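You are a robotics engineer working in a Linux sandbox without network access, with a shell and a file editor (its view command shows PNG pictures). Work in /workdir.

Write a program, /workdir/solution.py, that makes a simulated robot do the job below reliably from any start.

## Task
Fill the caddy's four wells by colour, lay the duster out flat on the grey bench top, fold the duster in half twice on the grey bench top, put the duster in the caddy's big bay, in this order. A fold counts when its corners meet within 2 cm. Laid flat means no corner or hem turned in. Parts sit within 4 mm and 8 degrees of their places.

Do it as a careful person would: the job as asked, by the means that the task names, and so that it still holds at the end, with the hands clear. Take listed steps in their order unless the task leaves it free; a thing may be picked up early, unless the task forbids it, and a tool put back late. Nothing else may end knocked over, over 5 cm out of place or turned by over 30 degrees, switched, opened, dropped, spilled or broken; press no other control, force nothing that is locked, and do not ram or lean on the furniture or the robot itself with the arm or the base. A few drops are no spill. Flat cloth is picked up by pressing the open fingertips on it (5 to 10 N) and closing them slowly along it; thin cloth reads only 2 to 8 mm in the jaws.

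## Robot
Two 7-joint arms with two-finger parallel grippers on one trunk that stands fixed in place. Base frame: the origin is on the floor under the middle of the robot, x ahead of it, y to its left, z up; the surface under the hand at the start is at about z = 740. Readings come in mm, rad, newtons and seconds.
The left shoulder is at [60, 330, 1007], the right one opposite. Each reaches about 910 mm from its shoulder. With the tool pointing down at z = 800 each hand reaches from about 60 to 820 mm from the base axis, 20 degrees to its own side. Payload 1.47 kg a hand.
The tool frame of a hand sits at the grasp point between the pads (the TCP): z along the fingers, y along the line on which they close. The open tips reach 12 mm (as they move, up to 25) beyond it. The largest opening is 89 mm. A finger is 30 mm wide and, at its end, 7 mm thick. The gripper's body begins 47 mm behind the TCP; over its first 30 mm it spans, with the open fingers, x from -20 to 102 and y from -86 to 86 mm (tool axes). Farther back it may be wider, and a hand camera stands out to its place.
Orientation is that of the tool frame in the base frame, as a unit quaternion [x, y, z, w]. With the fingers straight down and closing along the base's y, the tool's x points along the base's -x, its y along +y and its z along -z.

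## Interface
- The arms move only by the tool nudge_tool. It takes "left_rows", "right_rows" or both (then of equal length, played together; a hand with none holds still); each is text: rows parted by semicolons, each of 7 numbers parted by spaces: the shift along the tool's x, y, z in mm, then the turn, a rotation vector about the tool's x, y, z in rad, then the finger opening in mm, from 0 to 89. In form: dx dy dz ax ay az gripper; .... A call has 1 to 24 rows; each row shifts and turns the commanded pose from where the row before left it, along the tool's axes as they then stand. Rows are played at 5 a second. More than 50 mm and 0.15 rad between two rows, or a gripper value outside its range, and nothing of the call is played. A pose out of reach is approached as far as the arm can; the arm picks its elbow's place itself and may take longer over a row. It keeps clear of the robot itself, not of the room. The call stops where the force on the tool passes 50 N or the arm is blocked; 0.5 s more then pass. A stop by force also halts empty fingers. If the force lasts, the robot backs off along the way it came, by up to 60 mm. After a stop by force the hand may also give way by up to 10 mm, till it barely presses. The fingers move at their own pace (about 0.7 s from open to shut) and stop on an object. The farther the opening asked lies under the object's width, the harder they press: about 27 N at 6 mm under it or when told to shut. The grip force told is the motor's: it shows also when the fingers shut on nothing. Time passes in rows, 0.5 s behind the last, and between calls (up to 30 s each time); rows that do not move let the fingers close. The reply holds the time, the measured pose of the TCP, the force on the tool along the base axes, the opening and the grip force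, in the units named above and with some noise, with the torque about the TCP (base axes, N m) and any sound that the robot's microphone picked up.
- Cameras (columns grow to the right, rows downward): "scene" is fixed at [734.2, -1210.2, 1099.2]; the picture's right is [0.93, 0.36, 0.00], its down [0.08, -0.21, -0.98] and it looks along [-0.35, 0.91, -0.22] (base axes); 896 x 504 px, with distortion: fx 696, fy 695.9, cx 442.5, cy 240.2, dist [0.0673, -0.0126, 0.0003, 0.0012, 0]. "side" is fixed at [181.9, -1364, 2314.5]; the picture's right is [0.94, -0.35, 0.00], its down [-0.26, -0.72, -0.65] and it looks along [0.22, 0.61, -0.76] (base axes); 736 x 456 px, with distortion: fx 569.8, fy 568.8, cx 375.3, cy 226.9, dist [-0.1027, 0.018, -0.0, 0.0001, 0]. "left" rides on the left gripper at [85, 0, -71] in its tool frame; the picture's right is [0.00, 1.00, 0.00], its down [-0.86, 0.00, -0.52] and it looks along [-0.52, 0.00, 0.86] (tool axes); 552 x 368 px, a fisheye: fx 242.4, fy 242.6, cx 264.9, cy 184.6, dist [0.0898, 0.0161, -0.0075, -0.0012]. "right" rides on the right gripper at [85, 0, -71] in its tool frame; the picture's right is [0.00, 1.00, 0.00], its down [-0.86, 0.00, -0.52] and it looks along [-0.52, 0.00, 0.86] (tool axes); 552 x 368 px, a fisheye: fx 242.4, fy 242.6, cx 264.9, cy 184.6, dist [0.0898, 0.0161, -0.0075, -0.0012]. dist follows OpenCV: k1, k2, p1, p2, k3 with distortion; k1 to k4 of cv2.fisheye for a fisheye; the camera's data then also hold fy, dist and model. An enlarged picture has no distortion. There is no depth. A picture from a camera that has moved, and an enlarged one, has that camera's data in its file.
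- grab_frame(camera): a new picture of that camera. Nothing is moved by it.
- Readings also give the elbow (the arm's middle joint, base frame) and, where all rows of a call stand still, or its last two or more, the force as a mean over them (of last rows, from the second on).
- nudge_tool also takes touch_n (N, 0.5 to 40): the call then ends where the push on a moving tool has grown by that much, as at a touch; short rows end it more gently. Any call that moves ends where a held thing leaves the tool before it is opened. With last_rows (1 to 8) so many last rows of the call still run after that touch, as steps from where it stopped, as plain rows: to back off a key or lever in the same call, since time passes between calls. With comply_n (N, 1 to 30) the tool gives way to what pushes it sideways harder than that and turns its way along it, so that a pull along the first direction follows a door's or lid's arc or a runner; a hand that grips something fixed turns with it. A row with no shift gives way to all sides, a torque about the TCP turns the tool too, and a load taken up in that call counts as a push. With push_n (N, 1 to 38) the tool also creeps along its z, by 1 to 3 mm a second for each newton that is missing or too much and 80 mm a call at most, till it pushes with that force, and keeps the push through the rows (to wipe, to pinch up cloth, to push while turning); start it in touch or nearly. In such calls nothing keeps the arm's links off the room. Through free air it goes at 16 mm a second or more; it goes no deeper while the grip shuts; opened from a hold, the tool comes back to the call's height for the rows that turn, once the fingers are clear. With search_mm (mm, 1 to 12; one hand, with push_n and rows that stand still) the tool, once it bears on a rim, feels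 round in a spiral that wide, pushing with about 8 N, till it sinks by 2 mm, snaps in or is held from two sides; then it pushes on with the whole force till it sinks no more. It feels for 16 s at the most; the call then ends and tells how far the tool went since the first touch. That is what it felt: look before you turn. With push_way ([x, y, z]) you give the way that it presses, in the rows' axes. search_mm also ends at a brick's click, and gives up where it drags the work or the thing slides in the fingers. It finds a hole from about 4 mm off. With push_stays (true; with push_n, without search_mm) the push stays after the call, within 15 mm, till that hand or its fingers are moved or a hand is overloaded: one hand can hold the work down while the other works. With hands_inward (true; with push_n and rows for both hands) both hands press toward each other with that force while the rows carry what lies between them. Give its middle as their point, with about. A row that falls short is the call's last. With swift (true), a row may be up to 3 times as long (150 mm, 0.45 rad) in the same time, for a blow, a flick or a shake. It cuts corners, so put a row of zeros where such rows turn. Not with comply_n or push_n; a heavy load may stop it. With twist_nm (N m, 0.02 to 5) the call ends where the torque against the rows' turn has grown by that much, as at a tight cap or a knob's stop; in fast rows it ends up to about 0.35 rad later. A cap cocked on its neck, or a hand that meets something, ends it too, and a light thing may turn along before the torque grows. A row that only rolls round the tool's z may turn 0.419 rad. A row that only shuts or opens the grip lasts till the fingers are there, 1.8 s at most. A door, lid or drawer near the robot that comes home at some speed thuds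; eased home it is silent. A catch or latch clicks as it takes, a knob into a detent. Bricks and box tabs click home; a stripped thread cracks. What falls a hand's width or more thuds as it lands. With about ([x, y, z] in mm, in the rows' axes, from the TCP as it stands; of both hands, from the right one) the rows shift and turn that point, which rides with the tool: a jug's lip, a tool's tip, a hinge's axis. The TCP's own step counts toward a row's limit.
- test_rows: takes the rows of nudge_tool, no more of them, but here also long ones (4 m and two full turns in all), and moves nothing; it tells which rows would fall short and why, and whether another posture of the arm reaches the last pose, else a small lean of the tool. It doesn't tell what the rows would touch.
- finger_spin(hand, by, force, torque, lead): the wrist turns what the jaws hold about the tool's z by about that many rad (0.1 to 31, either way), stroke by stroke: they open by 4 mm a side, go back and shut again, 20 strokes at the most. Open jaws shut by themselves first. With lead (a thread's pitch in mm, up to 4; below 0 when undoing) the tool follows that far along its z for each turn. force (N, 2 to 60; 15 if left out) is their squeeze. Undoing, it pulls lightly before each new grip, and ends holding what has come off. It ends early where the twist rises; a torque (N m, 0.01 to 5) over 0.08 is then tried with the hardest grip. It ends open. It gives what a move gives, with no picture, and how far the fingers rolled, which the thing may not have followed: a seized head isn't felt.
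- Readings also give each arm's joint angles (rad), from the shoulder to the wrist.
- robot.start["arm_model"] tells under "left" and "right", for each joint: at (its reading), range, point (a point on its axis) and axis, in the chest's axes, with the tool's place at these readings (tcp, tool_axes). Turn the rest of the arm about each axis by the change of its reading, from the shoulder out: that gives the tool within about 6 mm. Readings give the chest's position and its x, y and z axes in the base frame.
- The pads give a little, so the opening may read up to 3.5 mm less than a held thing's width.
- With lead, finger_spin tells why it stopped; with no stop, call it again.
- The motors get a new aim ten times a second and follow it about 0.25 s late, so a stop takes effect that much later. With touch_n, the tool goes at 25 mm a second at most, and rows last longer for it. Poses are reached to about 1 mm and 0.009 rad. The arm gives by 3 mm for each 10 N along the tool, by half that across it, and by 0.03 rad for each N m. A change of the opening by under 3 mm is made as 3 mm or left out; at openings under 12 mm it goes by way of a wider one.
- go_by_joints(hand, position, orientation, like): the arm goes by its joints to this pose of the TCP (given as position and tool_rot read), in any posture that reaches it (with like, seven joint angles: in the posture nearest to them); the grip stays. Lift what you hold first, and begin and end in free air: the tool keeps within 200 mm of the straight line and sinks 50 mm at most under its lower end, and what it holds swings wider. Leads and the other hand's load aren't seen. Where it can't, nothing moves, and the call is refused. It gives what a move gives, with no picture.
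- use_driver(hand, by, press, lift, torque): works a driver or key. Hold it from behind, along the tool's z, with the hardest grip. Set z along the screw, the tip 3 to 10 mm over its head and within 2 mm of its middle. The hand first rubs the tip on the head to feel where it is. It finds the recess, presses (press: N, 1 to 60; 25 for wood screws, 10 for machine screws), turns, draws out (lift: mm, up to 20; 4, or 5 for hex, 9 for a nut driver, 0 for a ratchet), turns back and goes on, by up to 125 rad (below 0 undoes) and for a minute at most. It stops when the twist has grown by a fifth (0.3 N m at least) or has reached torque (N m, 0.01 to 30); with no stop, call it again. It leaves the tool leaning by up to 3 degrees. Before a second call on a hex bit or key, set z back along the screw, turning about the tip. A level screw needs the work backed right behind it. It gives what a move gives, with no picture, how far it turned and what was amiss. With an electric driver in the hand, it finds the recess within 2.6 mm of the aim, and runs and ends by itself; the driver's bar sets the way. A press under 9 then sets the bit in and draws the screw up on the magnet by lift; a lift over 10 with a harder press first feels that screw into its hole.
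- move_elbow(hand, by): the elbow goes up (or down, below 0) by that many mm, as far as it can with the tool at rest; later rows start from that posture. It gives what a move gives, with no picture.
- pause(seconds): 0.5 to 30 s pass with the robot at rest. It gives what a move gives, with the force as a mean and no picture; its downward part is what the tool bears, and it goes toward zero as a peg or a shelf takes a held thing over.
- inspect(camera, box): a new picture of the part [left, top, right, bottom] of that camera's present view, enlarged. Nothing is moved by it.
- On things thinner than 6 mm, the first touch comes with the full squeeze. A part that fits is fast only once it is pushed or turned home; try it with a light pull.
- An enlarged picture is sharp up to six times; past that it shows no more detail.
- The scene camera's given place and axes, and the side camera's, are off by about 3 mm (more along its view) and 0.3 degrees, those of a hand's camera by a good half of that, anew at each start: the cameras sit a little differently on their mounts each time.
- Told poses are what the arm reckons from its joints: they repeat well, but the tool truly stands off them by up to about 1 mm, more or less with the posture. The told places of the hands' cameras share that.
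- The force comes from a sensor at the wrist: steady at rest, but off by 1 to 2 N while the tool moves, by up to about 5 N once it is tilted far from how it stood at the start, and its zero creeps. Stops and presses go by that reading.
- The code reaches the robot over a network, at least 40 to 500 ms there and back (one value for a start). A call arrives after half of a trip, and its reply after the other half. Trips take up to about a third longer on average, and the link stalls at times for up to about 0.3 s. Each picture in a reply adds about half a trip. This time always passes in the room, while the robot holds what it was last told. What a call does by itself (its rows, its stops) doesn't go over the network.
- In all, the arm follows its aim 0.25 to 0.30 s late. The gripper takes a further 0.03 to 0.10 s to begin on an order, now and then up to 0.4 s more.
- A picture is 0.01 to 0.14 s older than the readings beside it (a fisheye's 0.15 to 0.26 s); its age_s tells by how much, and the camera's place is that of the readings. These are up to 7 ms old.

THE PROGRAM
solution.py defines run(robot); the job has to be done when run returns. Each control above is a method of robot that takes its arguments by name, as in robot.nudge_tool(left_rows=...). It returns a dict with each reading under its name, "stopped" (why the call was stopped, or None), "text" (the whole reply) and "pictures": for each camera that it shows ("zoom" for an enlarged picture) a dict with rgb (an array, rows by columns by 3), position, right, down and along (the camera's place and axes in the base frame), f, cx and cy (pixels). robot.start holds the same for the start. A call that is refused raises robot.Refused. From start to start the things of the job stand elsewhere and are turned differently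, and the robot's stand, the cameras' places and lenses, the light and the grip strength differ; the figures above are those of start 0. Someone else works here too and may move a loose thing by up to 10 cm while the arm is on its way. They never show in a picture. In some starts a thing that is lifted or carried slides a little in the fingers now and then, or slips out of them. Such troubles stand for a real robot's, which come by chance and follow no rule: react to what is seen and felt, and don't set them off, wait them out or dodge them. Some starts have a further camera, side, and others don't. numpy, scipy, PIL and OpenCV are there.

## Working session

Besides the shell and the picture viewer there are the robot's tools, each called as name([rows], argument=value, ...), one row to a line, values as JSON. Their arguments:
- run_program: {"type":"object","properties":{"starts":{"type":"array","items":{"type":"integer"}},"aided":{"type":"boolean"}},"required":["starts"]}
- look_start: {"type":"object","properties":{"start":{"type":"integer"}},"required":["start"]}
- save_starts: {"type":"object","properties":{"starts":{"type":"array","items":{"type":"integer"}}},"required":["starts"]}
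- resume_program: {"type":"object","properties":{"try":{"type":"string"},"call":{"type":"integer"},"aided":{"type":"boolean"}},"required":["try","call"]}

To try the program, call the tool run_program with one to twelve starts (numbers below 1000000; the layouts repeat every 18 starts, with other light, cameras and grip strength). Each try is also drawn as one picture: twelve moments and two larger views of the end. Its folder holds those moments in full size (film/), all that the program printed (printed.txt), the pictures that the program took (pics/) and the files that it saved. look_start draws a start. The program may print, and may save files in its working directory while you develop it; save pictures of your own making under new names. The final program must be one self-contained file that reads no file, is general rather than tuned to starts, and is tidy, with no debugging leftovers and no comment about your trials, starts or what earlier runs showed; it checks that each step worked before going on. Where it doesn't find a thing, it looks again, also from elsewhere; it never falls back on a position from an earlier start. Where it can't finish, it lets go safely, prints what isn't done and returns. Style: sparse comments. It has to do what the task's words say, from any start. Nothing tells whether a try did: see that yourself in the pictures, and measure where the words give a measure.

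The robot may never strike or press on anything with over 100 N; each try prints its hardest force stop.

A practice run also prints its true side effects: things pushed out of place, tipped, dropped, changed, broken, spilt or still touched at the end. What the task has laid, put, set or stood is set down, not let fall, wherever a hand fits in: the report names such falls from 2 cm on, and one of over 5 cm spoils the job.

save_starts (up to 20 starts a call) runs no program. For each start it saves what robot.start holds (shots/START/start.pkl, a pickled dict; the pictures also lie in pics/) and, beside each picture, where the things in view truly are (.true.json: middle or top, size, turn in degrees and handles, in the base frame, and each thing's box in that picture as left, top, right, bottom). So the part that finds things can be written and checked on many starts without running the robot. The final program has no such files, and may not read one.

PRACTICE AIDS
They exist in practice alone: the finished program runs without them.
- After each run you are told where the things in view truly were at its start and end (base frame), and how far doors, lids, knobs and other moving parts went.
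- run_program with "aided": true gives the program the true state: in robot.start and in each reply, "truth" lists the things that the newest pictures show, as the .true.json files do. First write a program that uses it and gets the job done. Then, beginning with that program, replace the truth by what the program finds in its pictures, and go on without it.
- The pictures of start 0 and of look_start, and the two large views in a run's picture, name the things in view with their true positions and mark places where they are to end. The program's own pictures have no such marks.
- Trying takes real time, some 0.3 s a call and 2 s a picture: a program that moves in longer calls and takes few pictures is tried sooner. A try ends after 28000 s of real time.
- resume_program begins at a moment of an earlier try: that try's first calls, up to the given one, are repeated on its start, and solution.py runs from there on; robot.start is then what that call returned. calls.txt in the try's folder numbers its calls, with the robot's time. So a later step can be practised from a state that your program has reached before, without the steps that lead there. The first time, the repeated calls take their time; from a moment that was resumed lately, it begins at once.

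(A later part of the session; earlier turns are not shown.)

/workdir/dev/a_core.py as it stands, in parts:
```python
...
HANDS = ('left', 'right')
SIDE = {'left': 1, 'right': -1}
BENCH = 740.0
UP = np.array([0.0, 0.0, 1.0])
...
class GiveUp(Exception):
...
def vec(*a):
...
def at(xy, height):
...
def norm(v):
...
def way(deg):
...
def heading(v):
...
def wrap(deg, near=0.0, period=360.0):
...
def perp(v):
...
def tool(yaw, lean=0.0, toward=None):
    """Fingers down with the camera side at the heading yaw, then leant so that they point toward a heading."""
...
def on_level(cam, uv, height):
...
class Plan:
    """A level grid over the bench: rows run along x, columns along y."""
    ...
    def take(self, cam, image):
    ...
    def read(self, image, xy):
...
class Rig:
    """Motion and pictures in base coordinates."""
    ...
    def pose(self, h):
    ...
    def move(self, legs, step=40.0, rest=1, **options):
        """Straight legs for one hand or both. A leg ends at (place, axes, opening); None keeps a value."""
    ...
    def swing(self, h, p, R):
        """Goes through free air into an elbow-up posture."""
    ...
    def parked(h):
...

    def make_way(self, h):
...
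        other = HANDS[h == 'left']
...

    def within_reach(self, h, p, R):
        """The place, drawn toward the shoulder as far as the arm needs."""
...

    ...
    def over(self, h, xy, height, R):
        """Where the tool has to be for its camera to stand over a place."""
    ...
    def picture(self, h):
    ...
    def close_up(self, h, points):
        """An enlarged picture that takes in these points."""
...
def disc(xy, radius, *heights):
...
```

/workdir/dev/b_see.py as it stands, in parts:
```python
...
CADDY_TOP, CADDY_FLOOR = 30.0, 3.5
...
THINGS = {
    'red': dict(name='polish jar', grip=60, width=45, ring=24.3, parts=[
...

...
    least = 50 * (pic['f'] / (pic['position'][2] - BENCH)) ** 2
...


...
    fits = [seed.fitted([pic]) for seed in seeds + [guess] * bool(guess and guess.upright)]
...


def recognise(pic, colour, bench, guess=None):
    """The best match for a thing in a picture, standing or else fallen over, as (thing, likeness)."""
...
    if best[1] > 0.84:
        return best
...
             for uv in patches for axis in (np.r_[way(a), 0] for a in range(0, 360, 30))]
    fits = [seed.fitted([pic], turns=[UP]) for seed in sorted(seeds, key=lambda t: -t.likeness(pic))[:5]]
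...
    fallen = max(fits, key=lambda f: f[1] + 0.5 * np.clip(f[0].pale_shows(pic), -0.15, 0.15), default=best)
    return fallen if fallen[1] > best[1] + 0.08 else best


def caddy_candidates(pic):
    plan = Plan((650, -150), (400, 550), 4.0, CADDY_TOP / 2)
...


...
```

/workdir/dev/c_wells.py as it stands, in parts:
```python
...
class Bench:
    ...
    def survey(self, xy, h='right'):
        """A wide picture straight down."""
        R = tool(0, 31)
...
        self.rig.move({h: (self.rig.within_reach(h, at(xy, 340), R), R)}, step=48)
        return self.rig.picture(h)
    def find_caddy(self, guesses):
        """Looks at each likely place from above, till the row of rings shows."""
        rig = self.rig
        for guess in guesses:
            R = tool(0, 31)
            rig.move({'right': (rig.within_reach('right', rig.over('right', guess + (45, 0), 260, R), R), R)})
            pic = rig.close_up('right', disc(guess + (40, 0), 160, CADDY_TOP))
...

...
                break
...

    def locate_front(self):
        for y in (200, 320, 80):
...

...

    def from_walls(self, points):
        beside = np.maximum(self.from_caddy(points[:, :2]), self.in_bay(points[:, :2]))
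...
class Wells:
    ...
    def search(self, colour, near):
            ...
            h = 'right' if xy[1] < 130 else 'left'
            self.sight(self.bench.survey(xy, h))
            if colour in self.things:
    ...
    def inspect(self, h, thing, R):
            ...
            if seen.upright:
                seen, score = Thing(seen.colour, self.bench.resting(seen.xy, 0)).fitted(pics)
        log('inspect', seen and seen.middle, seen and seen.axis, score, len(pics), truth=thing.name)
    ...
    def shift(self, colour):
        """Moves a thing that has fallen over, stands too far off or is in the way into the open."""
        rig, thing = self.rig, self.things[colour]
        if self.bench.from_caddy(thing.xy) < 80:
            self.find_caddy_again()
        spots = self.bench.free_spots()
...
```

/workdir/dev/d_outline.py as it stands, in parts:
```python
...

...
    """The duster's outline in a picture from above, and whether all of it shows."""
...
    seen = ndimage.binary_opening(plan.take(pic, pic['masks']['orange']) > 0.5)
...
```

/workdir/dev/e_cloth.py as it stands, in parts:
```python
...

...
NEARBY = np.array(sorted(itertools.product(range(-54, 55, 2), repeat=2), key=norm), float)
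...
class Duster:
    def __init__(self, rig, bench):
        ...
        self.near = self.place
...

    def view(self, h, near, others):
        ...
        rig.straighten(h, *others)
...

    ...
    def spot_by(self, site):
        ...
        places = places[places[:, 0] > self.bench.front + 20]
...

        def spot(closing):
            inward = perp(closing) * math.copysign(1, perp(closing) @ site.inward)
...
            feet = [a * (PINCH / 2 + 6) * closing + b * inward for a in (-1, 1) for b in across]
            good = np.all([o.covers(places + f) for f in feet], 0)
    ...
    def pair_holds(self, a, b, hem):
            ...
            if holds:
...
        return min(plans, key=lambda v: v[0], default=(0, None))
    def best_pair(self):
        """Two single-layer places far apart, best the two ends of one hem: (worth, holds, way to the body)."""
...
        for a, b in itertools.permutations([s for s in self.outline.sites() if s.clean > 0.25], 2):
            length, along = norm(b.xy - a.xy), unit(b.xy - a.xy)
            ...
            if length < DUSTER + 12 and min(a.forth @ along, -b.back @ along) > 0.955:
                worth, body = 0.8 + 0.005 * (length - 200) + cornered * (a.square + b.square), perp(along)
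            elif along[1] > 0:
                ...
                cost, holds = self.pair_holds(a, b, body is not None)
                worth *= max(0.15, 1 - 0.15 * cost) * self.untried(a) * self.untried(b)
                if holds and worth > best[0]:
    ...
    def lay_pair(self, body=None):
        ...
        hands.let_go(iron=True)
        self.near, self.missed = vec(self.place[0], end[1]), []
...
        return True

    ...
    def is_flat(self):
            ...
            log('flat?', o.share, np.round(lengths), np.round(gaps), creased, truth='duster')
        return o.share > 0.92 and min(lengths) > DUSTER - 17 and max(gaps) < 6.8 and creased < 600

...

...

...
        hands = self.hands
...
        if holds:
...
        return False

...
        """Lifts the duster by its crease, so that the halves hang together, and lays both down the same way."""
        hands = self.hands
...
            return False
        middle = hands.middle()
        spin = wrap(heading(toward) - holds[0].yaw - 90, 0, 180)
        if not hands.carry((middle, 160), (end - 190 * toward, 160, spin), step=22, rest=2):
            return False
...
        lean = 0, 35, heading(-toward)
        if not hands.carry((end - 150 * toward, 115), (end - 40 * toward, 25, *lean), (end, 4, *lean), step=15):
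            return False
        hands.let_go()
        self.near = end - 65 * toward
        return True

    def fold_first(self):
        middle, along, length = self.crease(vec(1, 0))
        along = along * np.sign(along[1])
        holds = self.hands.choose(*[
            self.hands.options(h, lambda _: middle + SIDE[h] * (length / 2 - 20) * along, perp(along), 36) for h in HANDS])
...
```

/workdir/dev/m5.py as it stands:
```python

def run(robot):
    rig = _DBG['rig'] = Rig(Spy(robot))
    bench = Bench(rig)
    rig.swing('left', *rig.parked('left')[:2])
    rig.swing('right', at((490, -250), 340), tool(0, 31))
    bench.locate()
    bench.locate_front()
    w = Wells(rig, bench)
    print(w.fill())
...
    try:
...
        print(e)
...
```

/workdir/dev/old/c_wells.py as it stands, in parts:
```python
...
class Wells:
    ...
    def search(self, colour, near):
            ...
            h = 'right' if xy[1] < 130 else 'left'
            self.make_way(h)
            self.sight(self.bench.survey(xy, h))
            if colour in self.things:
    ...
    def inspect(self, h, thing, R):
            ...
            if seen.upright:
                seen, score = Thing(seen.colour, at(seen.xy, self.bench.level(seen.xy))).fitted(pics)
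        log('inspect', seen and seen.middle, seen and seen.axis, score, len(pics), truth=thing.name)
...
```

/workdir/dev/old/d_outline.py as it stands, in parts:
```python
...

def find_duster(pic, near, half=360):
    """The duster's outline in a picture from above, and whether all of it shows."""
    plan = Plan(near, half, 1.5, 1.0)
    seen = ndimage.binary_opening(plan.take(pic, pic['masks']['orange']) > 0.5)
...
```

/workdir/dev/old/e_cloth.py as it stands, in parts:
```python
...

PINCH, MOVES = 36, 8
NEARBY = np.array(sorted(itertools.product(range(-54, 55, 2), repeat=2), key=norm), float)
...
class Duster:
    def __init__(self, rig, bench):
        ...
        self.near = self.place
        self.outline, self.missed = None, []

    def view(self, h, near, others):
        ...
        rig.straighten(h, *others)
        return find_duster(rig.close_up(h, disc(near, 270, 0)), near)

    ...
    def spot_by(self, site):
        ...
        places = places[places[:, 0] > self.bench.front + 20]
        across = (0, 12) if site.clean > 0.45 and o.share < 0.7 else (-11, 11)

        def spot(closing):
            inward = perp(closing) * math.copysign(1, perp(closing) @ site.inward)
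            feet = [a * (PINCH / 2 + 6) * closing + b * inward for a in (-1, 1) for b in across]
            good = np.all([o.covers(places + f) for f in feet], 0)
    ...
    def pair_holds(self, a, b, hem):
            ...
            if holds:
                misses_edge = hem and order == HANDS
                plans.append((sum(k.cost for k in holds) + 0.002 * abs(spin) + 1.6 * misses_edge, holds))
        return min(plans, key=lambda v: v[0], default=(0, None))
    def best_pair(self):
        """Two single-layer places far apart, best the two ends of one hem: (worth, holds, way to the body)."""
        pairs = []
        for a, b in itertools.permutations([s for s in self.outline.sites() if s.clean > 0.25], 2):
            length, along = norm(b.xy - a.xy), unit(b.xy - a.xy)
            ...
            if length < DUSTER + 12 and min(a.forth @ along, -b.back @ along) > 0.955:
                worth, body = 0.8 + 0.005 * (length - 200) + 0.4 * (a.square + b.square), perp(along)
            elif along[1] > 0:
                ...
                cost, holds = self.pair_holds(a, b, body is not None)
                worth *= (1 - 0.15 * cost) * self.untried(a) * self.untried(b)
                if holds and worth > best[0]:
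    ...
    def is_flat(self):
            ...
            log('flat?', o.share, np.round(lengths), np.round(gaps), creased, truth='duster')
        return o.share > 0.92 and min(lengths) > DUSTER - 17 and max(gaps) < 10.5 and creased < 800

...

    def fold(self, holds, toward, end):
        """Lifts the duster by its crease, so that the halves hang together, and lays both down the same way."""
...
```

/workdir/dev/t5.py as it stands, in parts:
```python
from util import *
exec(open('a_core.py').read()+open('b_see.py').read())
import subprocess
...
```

```bash
cd /workdir/dev; cp a_core.py b_see.py c_wells.py d_outline.py e_cloth.py old/ 2>/dev/null; python3 - <<'EOF'
import re
def sub(f, a, b, n=1):
    s=open(f).read()
    assert s.count(a)>=1, (f,a)
    assert n==0 or s.count(a)==n, (f,a,s.count(a))
    open(f,'w').write(s.replace(a,b))

# ---- core: make_way
sub('a_core.py', '''    def within_reach(self, h, p, R):''', '''    def make_way(self, h):
        """Parks the other hand."""
        other = HANDS[h == 'left']
        p, R, _ = self.parked(other)
        if norm(self.pose(other)[0] - p) > 30:
            self.move({other: (p, R)}, step=48)

    def within_reach(self, h, p, R):''')
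sub('c_wells.py', '''    def make_way(self, h):
        other = HANDS[h == 'left']
        p, R, _ = self.rig.parked(other)
        if norm(self.rig.pose(other)[0] - p) > 30:
            self.rig.move({other: (p, R)}, step=48)

''', '')
sub('c_wells.py', '''            self.make_way(h)
            self.sight(''', '''            self.sight(''')
sub('c_wells.py', 'self.make_way(', 'rig.make_way(', 0)
sub('c_wells.py', '''        R = tool(0, 31)
        self.rig.move({h: (self.rig.within_reach''', '''        R = tool(0, 31)
        self.rig.make_way(h)
        self.rig.move({h: (self.rig.within_reach''')
sub('c_wells.py', '''        rig, thing = self.rig, self.things[colour]
        rig.make_way('right')
''', '''        rig, thing = self.rig, self.things[colour]
''')

# ---- see: split recognise
s=open('b_see.py').read()
a=s.index('def recognise('); b=s.index('def caddy_candidates')
s=s[:a]+'''def patches_of(pic, colour, bench):
    least = 50 * (pic['f'] / (pic['position'][2] - BENCH)) ** 2
    return [uv for _, uv in blobs(ndimage.binary_closing(pic['masks'][colour], iterations=2), least)
            if bench.holds(on_level(pic, uv, 45))][:4]


def find_standing(pic, colour, bench, guess=None):
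    """The best match for a standing thing in a picture, as (thing, likeness)."""
    seeds = [Thing(colour, bench.resting(on_level(pic, uv, (part[0] + part[1]) / 2), 0))
             for uv in patches_of(pic, colour, bench) for part in THINGS[colour]['parts'] if part[4] == colour]
    fits = [seed.fitted([pic]) for seed in seeds + [guess] * bool(guess and guess.upright)]
    return max(fits, key=lambda f: f[1], default=(None, 0.0))


def recognise(pic, colour, bench, guess=None):
    """The best match for a thing in a picture, standing or else fallen over, as (thing, likeness)."""
    best = find_standing(pic, colour, bench, guess)
    if best[1] > 0.84:
        return best
    model, patches = Thing(colour, np.zeros(3)), patches_of(pic, colour, bench)
    mark = next((part[0] + part[1]) / 2 for part in model.parts if part[4] == colour)
    seeds = [Thing(colour, bench.resting(on_level(pic, uv, model.radius), model.radius) - mark * axis, axis)
             for uv in patches for axis in (np.r_[way(a), 0] for a in range(0, 360, 30))]
    fits = [seed.fitted([pic], turns=[UP]) for seed in sorted(seeds, key=lambda t: -t.likeness(pic))[:5]]
    fits += [Thing(colour, bench.resting(on_level(pic, uv, 30), model.height), -UP).fitted([pic]) for uv in patches]
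    fallen = max(fits, key=lambda f: f[1] + 0.5 * np.clip(f[0].pale_shows(pic), -0.15, 0.15), default=best)
    return fallen if fallen[1] > best[1] + 0.08 else best


'''+s[b:]
open('b_see.py','w').write(s)

sub('c_wells.py', '''    def from_walls(self, points):''', '''    def resting(self, xy, height):
        return at(xy, height + self.level(xy))

    def from_walls(self, points):''')
sub('c_wells.py', "Thing(seen.colour, at(seen.xy, self.bench.level(seen.xy)))", "Thing(seen.colour, self.bench.resting(seen.xy, 0))")
sub('c_wells.py', '''    def locate_front(self):''', '''    def review(self):
        """Follows the filled caddy, should it have been moved. Returns the colours that do not stand in their wells."""
        rig, R = self.rig, tool(0, 31)
        rig.make_way('right')
        for offset in ((95, 0), (40, 50), (40, -50)):
            p = rig.over('right', self.bay + offset, 280, R)
            rig.move({'right': (rig.within_reach('right', p, R), R, 89)}, step=48, rest=2)
            pic = rig.close_up('right', disc(self.bay + 130 * self.ahead, 170, CADDY_TOP))
            seen = {c: find_standing(pic, c, self, self.seated(c)) for c in THINGS}
            log('review', [(v[0].xy - self.wells[c], v[1]) for c, v in seen.items()])
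            seen = {c: thing.xy for c, (thing, score) in seen.items() if score > 0.4}
            gaps = [norm(seen[a] - seen[b]) - norm(self.wells[a] - self.wells[b]) for a, b in itertools.combinations(seen, 2)]
            if len(gaps) > 2 and max(map(abs, gaps)) < 8 and max(norm(seen[c] - self.wells[c]) for c in seen) > 5:
                self.set_wells(seen, np.mean(list(seen.values()), 0) - self.ahead)
            astray = [c for c in THINGS if c not in seen or norm(seen[c] - self.wells[c]) > 8]
            if not astray:
                break
        return astray

    def locate_front(self):''')

# ---- outline: level
sub('d_outline.py', "def find_duster(pic, near, half=360):", "def find_duster(pic, near, level=0.0):")
sub('d_outline.py', "plan = Plan(near, half, 1.5, 1.0)", "plan = Plan(near, 360, 1.5, level + 1)")

# ---- cloth
sub('e_cloth.py', "PINCH, MOVES = 36, 8", "PINCH, MOVES, ROUNDS = 36, 14, 3")
sub('e_cloth.py', '''        rig = self.rig
        low = {k.hand''', '''        rig = self.rig
        if len(holds + self.holds) == 1:
            rig.make_way(holds[0].hand)
        low = {k.hand''')
sub('e_cloth.py', "self.outline, self.missed = None, []", "self.outline, self.missed, self.pulls = None, [], 0")
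sub('e_cloth.py', '''        across = (0, 12) if site.clean > 0.45 and o.share < 0.7 else (-11, 11)

        def spot(closing):
            inward = perp(closing) * math.copysign(1, perp(closing) @ site.inward)
''', '''        layered = site.clean > 0.45 and o.share < 0.7 and o.plan.read(o.ruffled, [site.xy + 30 * site.inward])[0] > 0.08

        def spot(closing):
            inward = perp(closing) * math.copysign(1, perp(closing) @ site.inward)
            along_hem = max(abs(closing @ site.back), abs(closing @ site.forth)) > 0.94
            across = (-2, 12) if layered and along_hem and self.untried(site) == 1 else (-11, 11)
''')
sub('e_cloth.py', '''                misses_edge = hem and order == HANDS
                plans.append((sum(k.cost for k in holds) + 0.002 * abs(spin) + 1.6 * misses_edge, holds))''',
'''                misses_edge = (hem and order == HANDS) * (1.6 + 2.5 * self.pulls)
                plans.append((sum(k.cost for k in holds) + 0.002 * abs(spin) + misses_edge, holds))''')
sub('e_cloth.py', '''        pairs = []
        for a, b in''', '''        pairs, cornered = [], 0.9 if self.outline.share > 0.85 else 0.4
        for a, b in''')
sub('e_cloth.py', "+ 0.4 * (a.square + b.square), perp(along)", "+ cornered * (a.square + b.square), perp(along)")
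sub('e_cloth.py', "worth *= (1 - 0.15 * cost) * self.untried(a)", "worth *= max(0.15, 1 - 0.15 * cost) * self.untried(a)")
sub('e_cloth.py', '''        self.near, self.missed = vec(self.place[0], end[1]), []
''', '''        self.near, self.missed = vec(self.place[0], end[1]), []
        self.pulls = self.pulls + 1 if back[0] > 0 else 0
''')
sub('e_cloth.py', "min(lengths) > DUSTER - 17 and max(gaps) < 10.5 and creased < 800", "min(lengths) > DUSTER - 17 and max(gaps) < 6.8 and creased < 600")
sub('e_cloth.py', "return find_duster(rig.close_up(h, disc(near, 270, 0)), near)", "return find_duster(rig.close_up(h, disc(near, 270, 0)), near, self.bench.level(near))")
s=open('e_cloth.py').read()
a=s.index('    def fold(self, holds, toward, end):')
s=s[:a]+'''    def still_there(self, hold):
        """Compares what the hand's camera sees round the open fingers with the outline."""
        o, pic = self.outline, self.rig.picture(hold.hand)
        seen, shows = (o.plan.take(pic, m) > 0.5 for m in (pic['masks']['orange'], pic['masks']['pale'] | pic['masks']['navy']))
        near = np.linalg.norm(o.plan.xy - pic['position'][:2], axis=2) < 190
        spare = ndimage.binary_dilation(o.mask, iterations=12), ndimage.binary_erosion(o.mask, iterations=6)
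        astray = np.count_nonzero(near & (seen & ~spare[0] | shows & spare[1])) * o.plan.cell ** 2
        log('astray', astray, np.count_nonzero(near & seen & ~spare[0]), np.count_nonzero(near & seen))
        return astray < 900

    def grip(self, holds, force):
        """Pinches the laid-out duster, unless it has been moved meanwhile."""
        hands = self.hands
        if holds and hands.touch_down(holds) and self.still_there(holds[0]):
            return hands.close(holds, force)
        if holds:
            hands.back_off([k.hand for k in holds])
        return False

    def fold(self, holds, force, toward, end):
        """Lifts the duster by its crease, so that the halves hang together, and lays both down the same way."""
        hands = self.hands
        if not self.grip(holds, force):
            return False
        middle = hands.middle()
        spin = wrap(heading(toward) - holds[0].yaw - 90, 0, 180)
        if not hands.carry((middle, 160), (end - 190 * toward, 160, spin), step=22, rest=2):
            return False
        snap('hang', holds, 130)
        lean = 0, 35, heading(-toward)
        if not hands.carry((end - 150 * toward, 115), (end - 40 * toward, 25, *lean), (end, 4, *lean), step=15):
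            return False
        hands.let_go()
        self.near = end - 65 * toward
        return True

    def fold_first(self):
        middle, along, length = self.crease(vec(1, 0))
        along = along * np.sign(along[1])
        holds = self.hands.choose(*[
            self.hands.options(h, lambda _: middle + SIDE[h] * (length / 2 - 20) * along, perp(along), 36) for h in HANDS])
        return self.fold(holds, 7, vec(-1, 0), self.place - (90, 0))

    def fold_second(self):
        middle, along, _ = self.crease(vec(0, 1))
        spot = middle - 7 * perp(along) * np.sign(perp(along)[1])
        holds = self.hands.choose(self.hands.options('left', lambda _: spot, perp(along), 64))
        return self.fold(holds, 9, vec(0, 1), vec(middle[0], self.place[1] + 20))

    def stow(self):
        hands, bay, ahead = self.hands, self.bench.bay, self.bench.ahead
        middle, along, _ = self.crease(vec(0, 1))
        body = perp(along) * -np.sign(perp(along)[1])
        spin = wrap(heading(ahead) - heading(body))
        if not self.grip(hands.choose(hands.options('right', lambda _: middle - 33 * body, body, 68, 0, spin)), 9):
            return False
        if not hands.carry((middle, 80), (middle + 10 * body, 240), (bay + 40 * ahead, 240, spin),
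                           (bay + 60 * ahead, 125), step=35, rest=2):
            return False
        if not hands.carry((bay + 45 * ahead, 85), (bay - 5 * ahead, 28), (bay - 33 * ahead, 12), step=12):
            return False
        hands.let_go(iron=True)
        self.near = bay
        return True

    def folds(self):
        """How many times the duster lies neatly folded in half, by its outline; None if it lies any other way."""
        short, long = self.outline.size()
        filled = self.outline.share * DUSTER ** 2 / (short * long)
        log('size', short, long, filled, np.round(self.outline.rectangle()), spread_of(), truth='duster')
        if self.is_flat():
            return 0
        if filled > 0.92 and abs(short - 148) < 9 and abs(long - 296) < 15:
            return 1
        if filled > 0.88 and short > 135 and long < 168:
            return 2
        return None

    def in_bay(self):
        log('in bay', self.bench.in_bay(self.outline.rim).min(), self.outline.middle - self.bench.bay)
        return self.bench.in_bay(self.outline.rim).min() > 0

    def advance(self, step, folds):
        """Makes a step from a duster with so many folds, once more if it has stayed as it was."""
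        for _ in range(3):
            if step == self.stow:
                self.bench.review()
            done = step()
            if not done and self.hands.holds:
                self.hands.set_down(self.place)
            show(self.look(), [], step.__name__)
            if done or self.folds() != folds:
                return done
        return False

    def put_away(self):
        """Lays the duster out, folds it twice and stows it; starts afresh if a step comes out wrong."""
        for _ in range(ROUNDS):
            if not self.lay_flat():
                raise GiveUp('the duster could not be laid out flat')
            if (self.advance(self.fold_first, 0) and self.folds() == 1
                    and self.advance(self.fold_second, 1) and self.folds() == 2
                    and self.advance(self.stow, 2) and self.folds() == 2 and self.in_bay()):
                return
        raise GiveUp('the duster could not be folded neatly')
'''
open('e_cloth.py','w').write(s)

open('m5.py','w').write('''

def run(robot):
    rig = _DBG['rig'] = Rig(Spy(robot))
    bench = Bench(rig)
    rig.swing('left', *rig.parked('left')[:2])
    rig.swing('right', at((490, -250), 340), tool(0, 31))
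    bench.locate()
    bench.locate_front()
    w = Wells(rig, bench)
    print(w.fill())
    log('wells done', bench.review())
    d = Duster(rig, bench)
    try:
        d.put_away()
    except GiveUp as e:
        print(e)
    log('end', bench.review())
    rig.move({h: rig.parked(h) for h in HANDS})
''')
EOF
./mk.sh a_core.py dbg.py b_see.py c_wells.py d_outline.py e_cloth.py m5.py; python3 -m pyflakes /workdir/solution.py 2>&1 | head; python3 t6.py 015:0 015:12
```

```text
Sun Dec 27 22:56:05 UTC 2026
python3.13: No module named pyflakesTraceback (most recent call last):
  File "/workdir/dev/t6.py", line 9, in <module>
    d=S.Duster(rig,S.fake_bench(rig))
                   ^^^^^^^^^^^^
AttributeError: module 'solution' has no attribute 'fake_bench'. Did you mean: 'bare_bench'?
```

```bash
cd /workdir/dev; cat > lint.py <<'EOF'
import ast,sys,builtins,symtable,re
src=open(sys.argv[1] if len(sys.argv)>1 else '/workdir/solution.py').read()
top=symtable.symtable(src,'s','exec'); names={s.get_name() for s in top.get_symbols() if s.is_assigned() or s.is_imported() or s.is_namespace()}|set(dir(builtins))
def walk(t):
    for s in t.get_symbols():
        if s.is_global() and s.is_referenced() and s.get_name() not in names: print('undefined',s.get_name(),'in',t.get_name())
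        if t.get_type()=='function' and s.is_local() and s.is_assigned() and not s.is_referenced() and s.get_name()!='_' and not any(c.lookup(s.get_name()).is_free() for c in t.get_children() if s.get_name() in c.get_identifiers()): print('unused',s.get_name(),'in',t.get_name())
    for c in t.get_children(): walk(c)
walk(top)
tree=ast.parse(src)
for n in ast.walk(tree):
    if isinstance(n,(ast.FunctionDef,ast.ClassDef)) and not n.name.startswith('__') and len(re.findall(r'\b%s\b'%n.name,src))<2 and n.name!='run': print('never used',n.name)
defined={n.name for n in ast.walk(tree) if isinstance(n,ast.FunctionDef)}|{n.attr for n in ast.walk(tree) if isinstance(n,ast.Attribute) and isinstance(n.ctx,ast.Store)}
for n in ast.walk(tree):
    if isinstance(n,ast.Attribute) and isinstance(n.ctx,ast.Load):
        b=n.value.id if isinstance(n.value,ast.Name) else n.value.attr if isinstance(n.value,ast.Attribute) else None
        if b in('self','rig','bench','hands','outline','thing','chain') and n.attr not in defined|{'name','grip','width','ring','parts','__dict__','HOVER'}: print('no attr',b,n.attr,n.lineno)
EOF
./mk.sh a_core.py dbg.py b_see.py c_wells.py d_outline.py e_cloth.py m2.py; python3 t6.py 015:0 015:12; echo; grep '>>' /tmp/t6start0/log.txt | cut -d'>' -f3 | tr '\n' ';'; ./mk.sh a_core.py dbg.py b_see.py c_wells.py d_outline.py e_cloth.py m5.py; python3 lint.py
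```

```text
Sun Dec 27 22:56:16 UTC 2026
0.1/0.2 0.1/0.0 0.1/0.1 0.1/0.1 0.1/0.1 0.1/0.2 0.1/0.2 0.1/0.1 0.1/0.3 0.1/0.2 0.1/0.1 0.1/0.1 0.1/0.1 0.1/0.1 0.1/0.1 0.1/0.1 0.1/0.1 0.1/0.1 
 unfurl k107; pair 0.25; pair 0.33; pair 0.33; hem 1.13; hem 1.45; hem 2.59; hem 0.95; unfurl k39; unfurl k79; hem 1.36; hem 2.14; hem 2.06; hem 2.10; hem 2.08; hem 2.17; hem 2.06; hem 2.07;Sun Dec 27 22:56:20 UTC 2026
unused k in move
unused pic in show
unused ring in rims
unused other in misfit
unused n in blobs
unused labels in blobs
unused middles in blobs
unused mark in recognise
unused pic in find_caddy
unused M in set_wells
unused pic in review
unused w in gripper_points
unused bay in search
unused body in carry
unused aside in carry
unused run in __init__
unused n in sides
unused high in touch_down
unused p in close
unused R in close
unused p in let_go
unused R in let_go
unused inward in spot
unused across in spot
unused worth in best_tip
unused slant in second_hold
unused a in crease
unused c in crease
```

```bash
cd /workdir/dev; sed -i "/print('unused'/d" lint.py; python3 lint.py
```

```text
(no output)
```

run_program(starts=[19,20,21,22,23,24,25,26,31,32,34,35], aided=true)

```text
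start 19: the program ran to its end; ended at 754 s after 284 calls; force stops 0; side effects: none; picture: runs/019_start19/film.png
truly, at the start (base frame, mm): screen spray middle [566.0, 109.0, 800.0], turned -114.0 degrees; swab tube middle [375.0, -103.0, 789.0], turned 167.0 degrees; dust brush middle [388.0, 96.0, 790.0], turned -101.0 degrees; polish jar middle [462.0, -364.0, 768.0], turned -142.0 degrees; duster middle [506.0, 381.0, 758.0], its own corners [[535.0, 467.0, 741.0], [573.0, 402.0, 748.0], [392.0, 319.0, 741.0], [487.0, 444.0, 741.0]], 24% lying open; grey bench top top [685.0, 170.0, 740.0], turned -90.0 degrees; caddy's big bay top [538.0, -175.0, 744.0], turned -90.0 degrees; cleaning caddy middle [570.0, -175.0, 755.0], turned -90.0 degrees
truly, at the end (base frame, mm): screen spray middle [666.0, -103.0, 804.0], turned -155.0 degrees; swab tube middle [668.0, -151.0, 793.0], turned 131.0 degrees; dust brush middle [667.0, -192.0, 794.0], turned -153.0 degrees; polish jar middle [668.0, -242.0, 772.0], turned -137.0 degrees; duster middle [564.0, 151.0, 742.0], its own corners [[710.0, 302.0, 742.0], [692.0, 25.0, 741.0], [420.0, 0.0, 742.0], [418.0, 287.0, 741.0]], 98% lying open; grey bench top top [685.0, 170.0, 740.0], turned -90.0 degrees; caddy's big bay top [538.0, -175.0, 744.0], turned -90.0 degrees; scrap tray middle [525.0, -548.0, 752.0], turned 0.0 degrees; new port board middle [468.0, -685.0, 757.0], turned -90.0 degrees; cleaning caddy middle [570.0, -175.0, 755.0], turned -90.0 degrees; fresh battery middle [551.0, -685.0, 757.0], turned -90.0 degrees; spares board middle [525.0, -685.0, 748.0], turned -90.0 degrees
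[]
the duster could not be laid out flat

start 20: the program ran to its end; ended at 1064 s after 382 calls; force stops 0; side effects: none; picture: runs/019_start20/film.png
truly, at the start (base frame, mm): screen spray middle [371.0, -402.0, 800.0], turned -107.0 degrees; swab tube middle [371.0, -26.0, 789.0], turned 13.0 degrees; dust brush middle [448.0, -37.0, 790.0], turned -114.0 degrees; polish jar middle [354.0, 47.0, 768.0], turned 89.0 degrees; duster middle [443.0, 373.0, 760.0], its own corners [[432.0, 479.0, 741.0], [487.0, 405.0, 748.0], [377.0, 259.0, 741.0], [414.0, 422.0, 743.0]], 24% lying open; grey bench top top [635.0, 120.0, 740.0], turned -90.0 degrees; caddy's big bay top [488.0, -225.0, 744.0], turned -90.0 degrees; cleaning caddy middle [520.0, -225.0, 755.0], turned -90.0 degrees
truly, at the end (base frame, mm): screen spray middle [617.0, -152.0, 804.0], turned -13.0 degrees; swab tube middle [617.0, -203.0, 793.0], turned -32.0 degrees; dust brush middle [617.0, -242.0, 794.0], turned -131.0 degrees; polish jar middle [617.0, -292.0, 772.0], turned 10.0 degrees; duster middle [532.0, 43.0, 751.0], its own corners [[606.0, -14.0, 742.0], [528.0, 58.0, 741.0], [534.0, -74.0, 741.0], [599.0, 2.0, 743.0]], 28% lying open; grey bench top top [635.0, 120.0, 740.0], turned -90.0 degrees; caddy's big bay top [488.0, -225.0, 744.0], turned -90.0 degrees; scrap tray middle [475.0, -598.0, 752.0], turned 0.0 degrees; cleaning caddy middle [520.0, -225.0, 755.0], turned -90.0 degrees
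[]
the duster could not be folded neatly

start 21: the program crashed; ended at 146 s after 103 calls; force stops 0; side effects: none; picture: runs/019_start21/film.png
truly, at the start (base frame, mm): screen spray middle [540.0, -475.0, 800.0], turned -111.0 degrees; swab tube middle [541.0, -168.0, 789.0], turned 96.0 degrees; dust brush middle [439.0, -160.0, 790.0], turned -111.0 degrees; polish jar middle [446.0, -286.0, 768.0], turned -95.0 degrees; duster middle [620.0, 327.0, 763.0], its own corners [[626.0, 426.0, 746.0], [672.0, 351.0, 743.0], [528.0, 239.0, 741.0], [592.0, 375.0, 781.0]], 17% lying open; grey bench top top [735.0, 20.0, 740.0], turned -90.0 degrees; caddy's big bay top [588.0, -325.0, 744.0], turned -90.0 degrees; cleaning caddy middle [620.0, -325.0, 755.0], turned -90.0 degrees
truly, at the end (base frame, mm): screen spray middle [575.0, -364.0, 766.0], turned 126.0 degrees; swab tube middle [718.0, -301.0, 793.0], turned 78.0 degrees; dust brush middle [718.0, -343.0, 794.0], turned -135.0 degrees; polish jar middle [718.0, -393.0, 772.0], turned -91.0 degrees; duster middle [620.0, 327.0, 763.0], its own corners [[626.0, 426.0, 746.0], [672.0, 351.0, 743.0], [528.0, 239.0, 741.0], [592.0, 375.0, 781.0]], 17% lying open; grey bench top top [735.0, 20.0, 740.0], turned -90.0 degrees; caddy's big bay top [588.0, -325.0, 744.0], turned -90.0 degrees; cleaning caddy middle [620.0, -325.0, 755.0], turned -90.0 degrees
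Traceback (most recent call last):
  File "solution.py", line 1839, in run
    print(w.fill())
          ~~~~~~^^
  File "solution.py", line 1209, in fill
    if not self.step(colour):
           ~~~~~~~~~^^^^^^^^
  File "solution.py", line 1187, in step
    return self.shift(colour)
           ~~~~~~~~~~^^^^^^^^
  File "solution.py", line 1155, in shift
    self.find_caddy_again()
    ~~~~~~~~~~~~~~~~~~~~~^^
  File "solution.py", line 1079, in find_caddy_again
    self.bench.locate()
    ~~~~~~~~~~~~~~~~~^^
  File "solution.py", line 762, in locate
    raise GiveUp('the caddy was not found')
<run_path>.GiveUp: the caddy was not found

start 22: the program crashed; ended at 136 s after 94 calls; force stops 0; side effects: none; picture: runs/019_start22/film.png
truly, at the start (base frame, mm): screen spray middle [446.0, -302.0, 800.0], turned 163.0 degrees; swab tube middle [599.0, -120.0, 789.0], turned -100.0 degrees; dust brush middle [576.0, -69.0, 790.0], turned -128.0 degrees; polish jar middle [436.0, -18.0, 768.0], turned -1.0 degrees; duster middle [532.0, 388.0, 763.0], its own corners [[545.0, 486.0, 741.0], [590.0, 412.0, 742.0], [426.0, 300.0, 741.0], [521.0, 433.0, 797.0]], 18% lying open; grey bench top top [735.0, 70.0, 740.0], turned -90.0 degrees; caddy's big bay top [588.0, -275.0, 744.0], turned -90.0 degrees; cleaning caddy middle [620.0, -275.0, 755.0], turned -90.0 degrees
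truly, at the end (base frame, mm): screen spray middle [446.0, -302.0, 800.0], turned 163.0 degrees; swab tube middle [716.0, -252.0, 793.0], turned -122.0 degrees; dust brush middle [717.0, -292.0, 794.0], turned -65.0 degrees; polish jar middle [717.0, -343.0, 772.0], turned -39.0 degrees; duster middle [532.0, 388.0, 763.0], its own corners [[545.0, 486.0, 741.0], [590.0, 412.0, 742.0], [426.0, 300.0, 741.0], [521.0, 433.0, 797.0]], 18% lying open; grey bench top top [735.0, 70.0, 740.0], turned -90.0 degrees; caddy's big bay top [588.0, -275.0, 744.0], turned -90.0 degrees; scrap tray middle [575.0, -648.0, 752.0], turned 0.0 degrees; fresh battery middle [601.0, -785.0, 757.0], turned -90.0 degrees; spares board middle [575.0, -785.0, 748.0], turned -90.0 degrees; new port board middle [518.0, -785.0, 757.0], turned -90.0 degrees; cleaning caddy middle [620.0, -275.0, 755.0], turned -90.0 degrees
Traceback (most recent call last):
  File "solution.py", line 1839, in run
    print(w.fill())
          ~~~~~~^^
  File "solution.py", line 1209, in fill
    if not self.step(colour):
           ~~~~~~~~~^^^^^^^^
  File "solution.py", line 1187, in step
    return self.shift(colour)
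           ~~~~~~~~~~^^^^^^^^
  File "solution.py", line 1155, in shift
    self.find_caddy_again()
    ~~~~~~~~~~~~~~~~~~~~~^^
  File "solution.py", line 1079, in find_caddy_again
    self.bench.locate()
    ~~~~~~~~~~~~~~~~~^^
  File "solution.py", line 762, in locate
    raise GiveUp('the caddy was not found')
<run_path>.GiveUp: the caddy was not found

start 23: the program ran to its end; ended at 855 s after 388 calls; force stops 0; side effects: none; picture: runs/019_start23/film.png
truly, at the start (base frame, mm): screen spray middle [431.0, -284.0, 800.0], turned -145.0 degrees; swab tube middle [548.0, -404.0, 789.0], turned -22.0 degrees; dust brush middle [455.0, -135.0, 790.0], turned -103.0 degrees; polish jar middle [532.0, -22.0, 768.0], turned 9.0 degrees; duster middle [590.0, 300.0, 760.0], its own corners [[593.0, 408.0, 741.0], [645.0, 334.0, 745.0], [521.0, 185.0, 741.0], [557.0, 359.0, 742.0]], 25% lying open; grey bench top top [735.0, 120.0, 740.0], turned -90.0 degrees; caddy's big bay top [588.0, -225.0, 744.0], turned -90.0 degrees; cleaning caddy middle [620.0, -225.0, 755.0], turned -90.0 degrees
truly, at the end (base frame, mm): screen spray middle [718.0, -156.0, 804.0], turned -150.0 degrees; swab tube middle [719.0, -203.0, 793.0], turned -163.0 degrees; dust brush middle [722.0, -244.0, 794.0], turned -123.0 degrees; polish jar middle [721.0, -294.0, 772.0], turned -6.0 degrees; duster middle [563.0, 95.0, 742.0], its own corners [[705.0, -47.0, 750.0], [420.0, -54.0, 741.0], [415.0, 237.0, 741.0], [689.0, 222.0, 741.0]], 97% lying open; grey bench top top [735.0, 120.0, 740.0], turned -90.0 degrees; caddy's big bay top [592.0, -229.0, 744.0], turned -89.0 degrees; scrap tray middle [575.0, -598.0, 752.0], turned 0.0 degrees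; cleaning caddy middle [623.0, -229.0, 755.0], turned -89.0 degrees
[]
the duster could not be laid out flat

start 24: the program ran to its end; ended at 1452 s after 597 calls; force stops 2, the hardest at 55 N; side effects: none; picture: runs/019_start24/film.png
truly, at the start (base frame, mm): screen spray middle [516.0, -205.0, 800.0], turned -105.0 degrees; swab tube middle [574.0, -26.0, 789.0], turned -76.0 degrees; dust brush middle [637.0, -53.0, 790.0], turned -124.0 degrees; polish jar middle [535.0, -364.0, 768.0], turned -99.0 degrees; duster middle [666.0, 370.0, 761.0], its own corners [[684.0, 479.0, 748.0], [723.0, 392.0, 744.0], [567.0, 286.0, 741.0], [638.0, 406.0, 786.0]], 18% lying open; grey bench top top [835.0, 70.0, 740.0], turned -90.0 degrees; caddy's big bay top [688.0, -275.0, 744.0], turned -90.0 degrees
truly, at the end (base frame, mm): screen spray middle [817.0, -203.0, 804.0], turned -121.0 degrees; swab tube middle [818.0, -250.0, 793.0], turned -105.0 degrees; dust brush middle [818.0, -293.0, 794.0], turned -113.0 degrees; polish jar middle [817.0, -342.0, 772.0], turned -96.0 degrees; duster middle [651.0, 66.0, 744.0], its own corners [[511.0, -29.0, 741.0], [563.0, 158.0, 741.0], [794.0, 213.0, 743.0], [771.0, -66.0, 741.0]], 84% lying open; grey bench top top [835.0, 70.0, 740.0], turned -90.0 degrees; caddy's big bay top [688.0, -275.0, 744.0], turned -90.0 degrees
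[]
the duster could not be laid out flat

start 25: the program ran to its end; ended at 481 s after 215 calls; force stops 0; side effects: none; picture: runs/019_start25/film.png
truly, at the start (base frame, mm): screen spray middle [628.0, 29.0, 800.0], turned 25.0 degrees; swab tube middle [576.0, -433.0, 789.0], turned 50.0 degrees; dust brush middle [552.0, -155.0, 790.0], turned -71.0 degrees; polish jar middle [645.0, -368.0, 768.0], turned -102.0 degrees; duster middle [699.0, 365.0, 761.0], its own corners [[726.0, 457.0, 741.0], [766.0, 386.0, 745.0], [592.0, 283.0, 741.0], [672.0, 417.0, 741.0]], 23% lying open; grey bench top top [835.0, 120.0, 740.0], turned -90.0 degrees; caddy's big bay top [688.0, -225.0, 744.0], turned -90.0 degrees; cleaning caddy middle [720.0, -225.0, 755.0], turned -90.0 degrees
truly, at the end (base frame, mm): screen spray middle [816.0, -155.0, 804.0], turned -7.0 degrees; swab tube middle [818.0, -201.0, 793.0], turned 61.0 degrees; dust brush middle [817.0, -242.0, 794.0], turned -71.0 degrees; polish jar middle [818.0, -292.0, 772.0], turned -34.0 degrees; duster middle [673.0, -229.0, 752.0], its own corners [[722.0, -151.0, 745.0], [737.0, -170.0, 764.0], [742.0, -165.0, 752.0], [750.0, -158.0, 745.0]], 25% lying open; grey bench top top [835.0, 120.0, 740.0], turned -90.0 degrees; caddy's big bay top [688.0, -225.0, 744.0], turned -90.0 degrees
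[]

start 26: the program ran to its end; ended at 716 s after 279 calls; force stops 0; side effects: none; picture: runs/019_start26/film.png
truly, at the start (base frame, mm): screen spray middle [492.0, -357.0, 800.0], turned 153.0 degrees; swab tube middle [437.0, 70.0, 789.0], turned -46.0 degrees; dust brush middle [427.0, -100.0, 790.0], turned -77.0 degrees; polish jar middle [513.0, 111.0, 768.0], turned -4.0 degrees; duster middle [623.0, 407.0, 763.0], its own corners [[648.0, 505.0, 745.0], [681.0, 422.0, 743.0], [524.0, 328.0, 741.0], [613.0, 468.0, 742.0]], 23% lying open; grey bench top top [735.0, 170.0, 740.0], turned -90.0 degrees; caddy's big bay top [588.0, -175.0, 744.0], turned -90.0 degrees; cleaning caddy middle [620.0, -175.0, 755.0], turned -90.0 degrees
truly, at the end (base frame, mm): screen spray middle [717.0, -103.0, 804.0], turned 157.0 degrees; swab tube middle [716.0, -150.0, 793.0], turned -93.0 degrees; dust brush middle [717.0, -192.0, 794.0], turned -109.0 degrees; polish jar middle [717.0, -243.0, 772.0], turned -48.0 degrees; duster middle [557.0, 150.0, 743.0], its own corners [[702.0, 301.0, 745.0], [410.0, 284.0, 741.0], [418.0, -1.0, 750.0], [697.0, 10.0, 741.0]], 94% lying open; grey bench top top [735.0, 170.0, 740.0], turned -90.0 degrees; caddy's big bay top [588.0, -175.0, 744.0], turned -90.0 degrees; scrap tray middle [575.0, -548.0, 752.0], turned 0.0 degrees; new port board middle [518.0, -685.0, 757.0], turned -90.0 degrees
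[]
the duster could not be laid out flat

start 31: the program ran to its end; ended at 786 s after 297 calls; force stops 0; side effects: none; picture: runs/019_start31/film.png
truly, at the start (base frame, mm): screen spray middle [589.0, -520.0, 800.0], turned 28.0 degrees; swab tube middle [632.0, -117.0, 789.0], turned -12.0 degrees; dust brush middle [565.0, -237.0, 790.0], turned -67.0 degrees; polish jar middle [535.0, -336.0, 768.0], turned -91.0 degrees; duster middle [706.0, 189.0, 761.0], its own corners [[664.0, 274.0, 741.0], [744.0, 245.0, 750.0], [690.0, 51.0, 741.0], [653.0, 231.0, 741.0]], 25% lying open; grey bench top top [835.0, -30.0, 740.0], turned -90.0 degrees; caddy's big bay top [688.0, -375.0, 744.0], turned -90.0 degrees
truly, at the end (base frame, mm): screen spray middle [816.0, -302.0, 804.0], turned 47.0 degrees; swab tube middle [818.0, -350.0, 793.0], turned -33.0 degrees; dust brush middle [818.0, -392.0, 794.0], turned -17.0 degrees; polish jar middle [818.0, -443.0, 772.0], turned -90.0 degrees; duster middle [620.0, 161.0, 753.0], its own corners [[607.0, 312.0, 741.0], [616.0, 124.0, 741.0], [563.0, 20.0, 743.0], [576.0, 120.0, 741.0]], 34% lying open; grey bench top top [835.0, -30.0, 740.0], turned -90.0 degrees; caddy's big bay top [688.0, -375.0, 744.0], turned -90.0 degrees
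[]
the duster could not be laid out flat

start 32: the program ran to its end; ended at 1511 s after 530 calls; force stops 0; side effects: none; picture: runs/019_start32/film.png
truly, at the start (base frame, mm): screen spray middle [461.0, -358.0, 800.0], turned 159.0 degrees; swab tube middle [481.0, -300.0, 789.0], turned 145.0 degrees; dust brush middle [489.0, 8.0, 790.0], turned -80.0 degrees; polish jar middle [714.0, 117.0, 768.0], turned -31.0 degrees; duster middle [623.0, 455.0, 759.0], its own corners [[649.0, 542.0, 741.0], [689.0, 471.0, 750.0], [518.0, 374.0, 741.0], [599.0, 517.0, 741.0]], 24% lying open; grey bench top top [785.0, 170.0, 740.0], turned -90.0 degrees; caddy's big bay top [638.0, -175.0, 744.0], turned -90.0 degrees
truly, at the end (base frame, mm): screen spray middle [768.0, -104.0, 804.0], turned 166.0 degrees; swab tube middle [767.0, -151.0, 793.0], turned 113.0 degrees; dust brush middle [768.0, -191.0, 794.0], turned -97.0 degrees; polish jar middle [768.0, -242.0, 772.0], turned -65.0 degrees; duster middle [583.0, 151.0, 744.0], its own corners [[649.0, 301.0, 744.0], [651.0, 294.0, 741.0], [650.0, 0.0, 745.0], [644.0, 11.0, 763.0]], 49% lying open; grey bench top top [785.0, 170.0, 740.0], turned -90.0 degrees; caddy's big bay top [639.0, -175.0, 744.0], turned -90.0 degrees; scrap tray middle [625.0, -548.0, 752.0], turned 0.0 degrees
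[]
the duster could not be folded neatly

start 34: the program ran to its end; ended at 1985 s after 732 calls; force stops 0; side effects: none; picture: runs/019_start34/film.png
truly, at the start (base frame, mm): screen spray middle [348.0, -315.0, 800.0], turned 95.0 degrees; swab tube middle [496.0, -69.0, 789.0], turned 11.0 degrees; dust brush middle [363.0, -176.0, 790.0], turned -58.0 degrees; polish jar middle [427.0, -51.0, 768.0], turned -177.0 degrees; duster middle [421.0, 231.0, 761.0], its own corners [[440.0, 339.0, 750.0], [478.0, 246.0, 743.0], [315.0, 158.0, 741.0], [378.0, 278.0, 741.0]], 21% lying open; grey bench top top [635.0, 20.0, 740.0], turned -90.0 degrees; caddy's big bay top [488.0, -325.0, 744.0], turned -90.0 degrees; cleaning caddy middle [520.0, -325.0, 755.0], turned -90.0 degrees
truly, at the end (base frame, mm): screen spray middle [618.0, -253.0, 804.0], turned 9.0 degrees; swab tube middle [618.0, -302.0, 793.0], turned -74.0 degrees; dust brush middle [617.0, -341.0, 794.0], turned -166.0 degrees; polish jar middle [617.0, -392.0, 772.0], turned 176.0 degrees; duster middle [562.0, 6.0, 742.0], its own corners [[415.0, -142.0, 741.0], [693.0, -123.0, 741.0], [707.0, 151.0, 741.0], [418.0, 151.0, 742.0]], 98% lying open; grey bench top top [635.0, 20.0, 740.0], turned -90.0 degrees; caddy's big bay top [488.0, -325.0, 744.0], turned -90.0 degrees; cleaning caddy middle [520.0, -325.0, 755.0], turned -90.0 degrees; scrap tray middle [475.0, -698.0, 752.0], turned 0.0 degrees
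[]
the duster could not be laid out flat

start 35: the program ran to its end; ended at 762 s after 276 calls; force stops 0; side effects: none; picture: runs/019_start35/film.png
truly, at the start (base frame, mm): screen spray middle [500.0, -417.0, 800.0], turned -86.0 degrees; swab tube middle [454.0, -198.0, 789.0], turned 37.0 degrees; dust brush middle [428.0, -71.0, 790.0], turned -52.0 degrees; polish jar middle [522.0, 6.0, 768.0], turned -8.0 degrees; duster middle [565.0, 372.0, 761.0], its own corners [[534.0, 457.0, 742.0], [608.0, 423.0, 745.0], [517.0, 247.0, 741.0], [519.0, 424.0, 742.0]], 25% lying open; grey bench top top [735.0, 70.0, 740.0], turned -90.0 degrees; caddy's big bay top [588.0, -275.0, 744.0], turned -90.0 degrees; cleaning caddy middle [620.0, -275.0, 755.0], turned -90.0 degrees
truly, at the end (base frame, mm): screen spray middle [716.0, -202.0, 804.0], turned -75.0 degrees; swab tube middle [716.0, -251.0, 793.0], turned 19.0 degrees; dust brush middle [717.0, -292.0, 794.0], turned -86.0 degrees; polish jar middle [718.0, -342.0, 772.0], turned -44.0 degrees; duster middle [545.0, 190.0, 752.0], its own corners [[557.0, 284.0, 757.0], [492.0, 75.0, 741.0], [595.0, 104.0, 741.0], [535.0, 142.0, 765.0]], 32% lying open; grey bench top top [735.0, 70.0, 740.0], turned -90.0 degrees; caddy's big bay top [588.0, -275.0, 744.0], turned -90.0 degrees; cleaning caddy middle [620.0, -275.0, 755.0], turned -90.0 degrees; scrap tray middle [575.0, -648.0, 752.0], turned 0.0 degrees
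[]
the duster could not be laid out flat
```

```bash
cd /workdir; python3 dev/wsum.py 019; for r in runs/019_start*; do grep -hE "flat\? 0\.9[2-9]|\] size|FLAT|in bay" $r/log.txt | sed -e "s/^\[\([0-9]*\) [0-9]*s [0-9]*w\]/${r#runs/019_start}#\1/" -e 's/  */ /g' | cut -d'|' -f1 | cut -c1-150 ; done > /tmp/o.txt; wc -l /tmp/o.txt; python3 dev/rows.py 130 15 hang runs/019_start{19,23,26,31,35}
```

```text
19 | w44 s-4 c0.31 h1.1,-0.3 L4 0.92 | w18 s-6 c0.25 h1.2,0. L4 0.75 | w26 s-3 c0.32 h0.8,-0.4 L4 0.85 i0.71/2 | w33 s-5 c0.49 h0.3,-0.1 L4 0.65
20 | w44 s-5 c0.25 h-0.1,0.3 L8 0.91 | w18 s-3 c0.29 h0.,0.2 L4 0.80 | w26 s-1 c0.28 h-0.2,0.2 L4 0.89 | w33 s3 c0.46 h-0.7,0.3 L4 0.70
21 | w44 s-0 c0.48 h-0.5,0.3 L4 0.91 | w17 s-1 c0.32 h0.,-0.8 L4 0.78 | w26 s0 c0.33 h-0.8,-0.8 L4 0.89 | w33 SLIP@4#81
22 | w44 s0 c0.29 h-0.9,-0.5 L4 0.92 | w17 s0 c0.28 h-1.8,-0.2 L4 0.72 | w26 s-1 c0.32 h-0.8,-0.2 L4 0.88
23 | w44 SLIP@6#17 | w44 s-4 c0.24 h1.1,-0.3 L4 0.91 i0.77/2 | w18 s-10 c0.27 h1.2,0. L23 L22 L-0 0.71 | w26 SLIP@11#83 i0.89/2 SHIFT#97 | w25 i0.88/2 SHIFT#112 | w25 | w26 SLIP@9#129 i0.85/2 SHIFT#143 | w25 | w26 s-5 c0.33 h0.8,-0.2 L4 0.86 | w33 s-2 c0.42 h0.1,0.1 L4 0.71
24 | w44 s-2 c0.39 h0.9,-0.3 L4 0.91 | w17 s-6 c0.30 h1.4,-0.6 L24 L24 L22 L24 L24 i0.76/2 | w17 s-5 c0.28 h1.2,-0.4 L4 0.71 | w26 s-2 c0.33 h0.4,-1.4 L4 0.86 | w33 s-1 c0.39 h0.1,-0.3 L4 0.66
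25 SHIFT#19 | w44 | w44 s-2 c0.33 h0.1,-0.3 L4 0.92 | w17 s-3 c0.25 h0.6,0. L4 0.77 | w26 s-1 c0.28 h0.4,0. L4 0.87 i0.63/2 | w33 s-4 c0.49 h-0.1,-0.5 L4 0.66
26 | w44 s0 c0.33 h-0.3,-0.1 L4 0.91 | w17 s-2 c0.25 h-0.2,-0.2 L4 0.74 | w26 s-1 c0.28 h0.4,0.6 L4 0.89 | w34 s-1 c0.49 h-0.5,0.1 L4 0.69
31 | w44 s-2 c0.37 h0.3,-0.1 L4 0.92 | w17 s-4 c0.28 h0.4,0.4 L4 0.71 | w26 s-2 c0.30 h0.2,0. L4 0.88 | w33 s-2 c0.51 h-0.5,0.1 L4 0.70
32 | w44 s1 c0.41 h-0.7,0.1 L4 0.92 | w17 SLIP@15#39 i0.85/2 SHIFT#53 | w17 | w17 s-1 c0.27 h-0.4,0. L4 0.81 | w26 s0 c0.33 h-0.2,-0.2 L4 0.88 | w33 s-0 c0.37 h-0.7,-0.1 L4 0.73
34 | w44 s-4 c0.33 h0.5,0.1 L4 0.91 | w17 s-7 c0.24 h1.,0.2 L4 0.76 | w27 s-5 c0.29 SLIP@4#62 i0.86/2 SHIFT#76 i0.86/2 SHIFT#81 | w25 | w26 s-4 c0.30 h1.,0.2 L30 L30 L4 0.87 i0.75/2 | w33 s-6 c0.35 h-0.1,0.1 L-0 0.67
35 | w44 s1 c0.37 h-0.9,-0.3 L4 0.91 | w17 s-1 c0.29 h-0.8,-0.4 L4 0.74 | w26 s-0 c0.31 h-1.,-0.6 L4 0.89 | w33 s-1 c0.35 h-1.3,-0.3 L4 0.68
91 /tmp/o.txt
```

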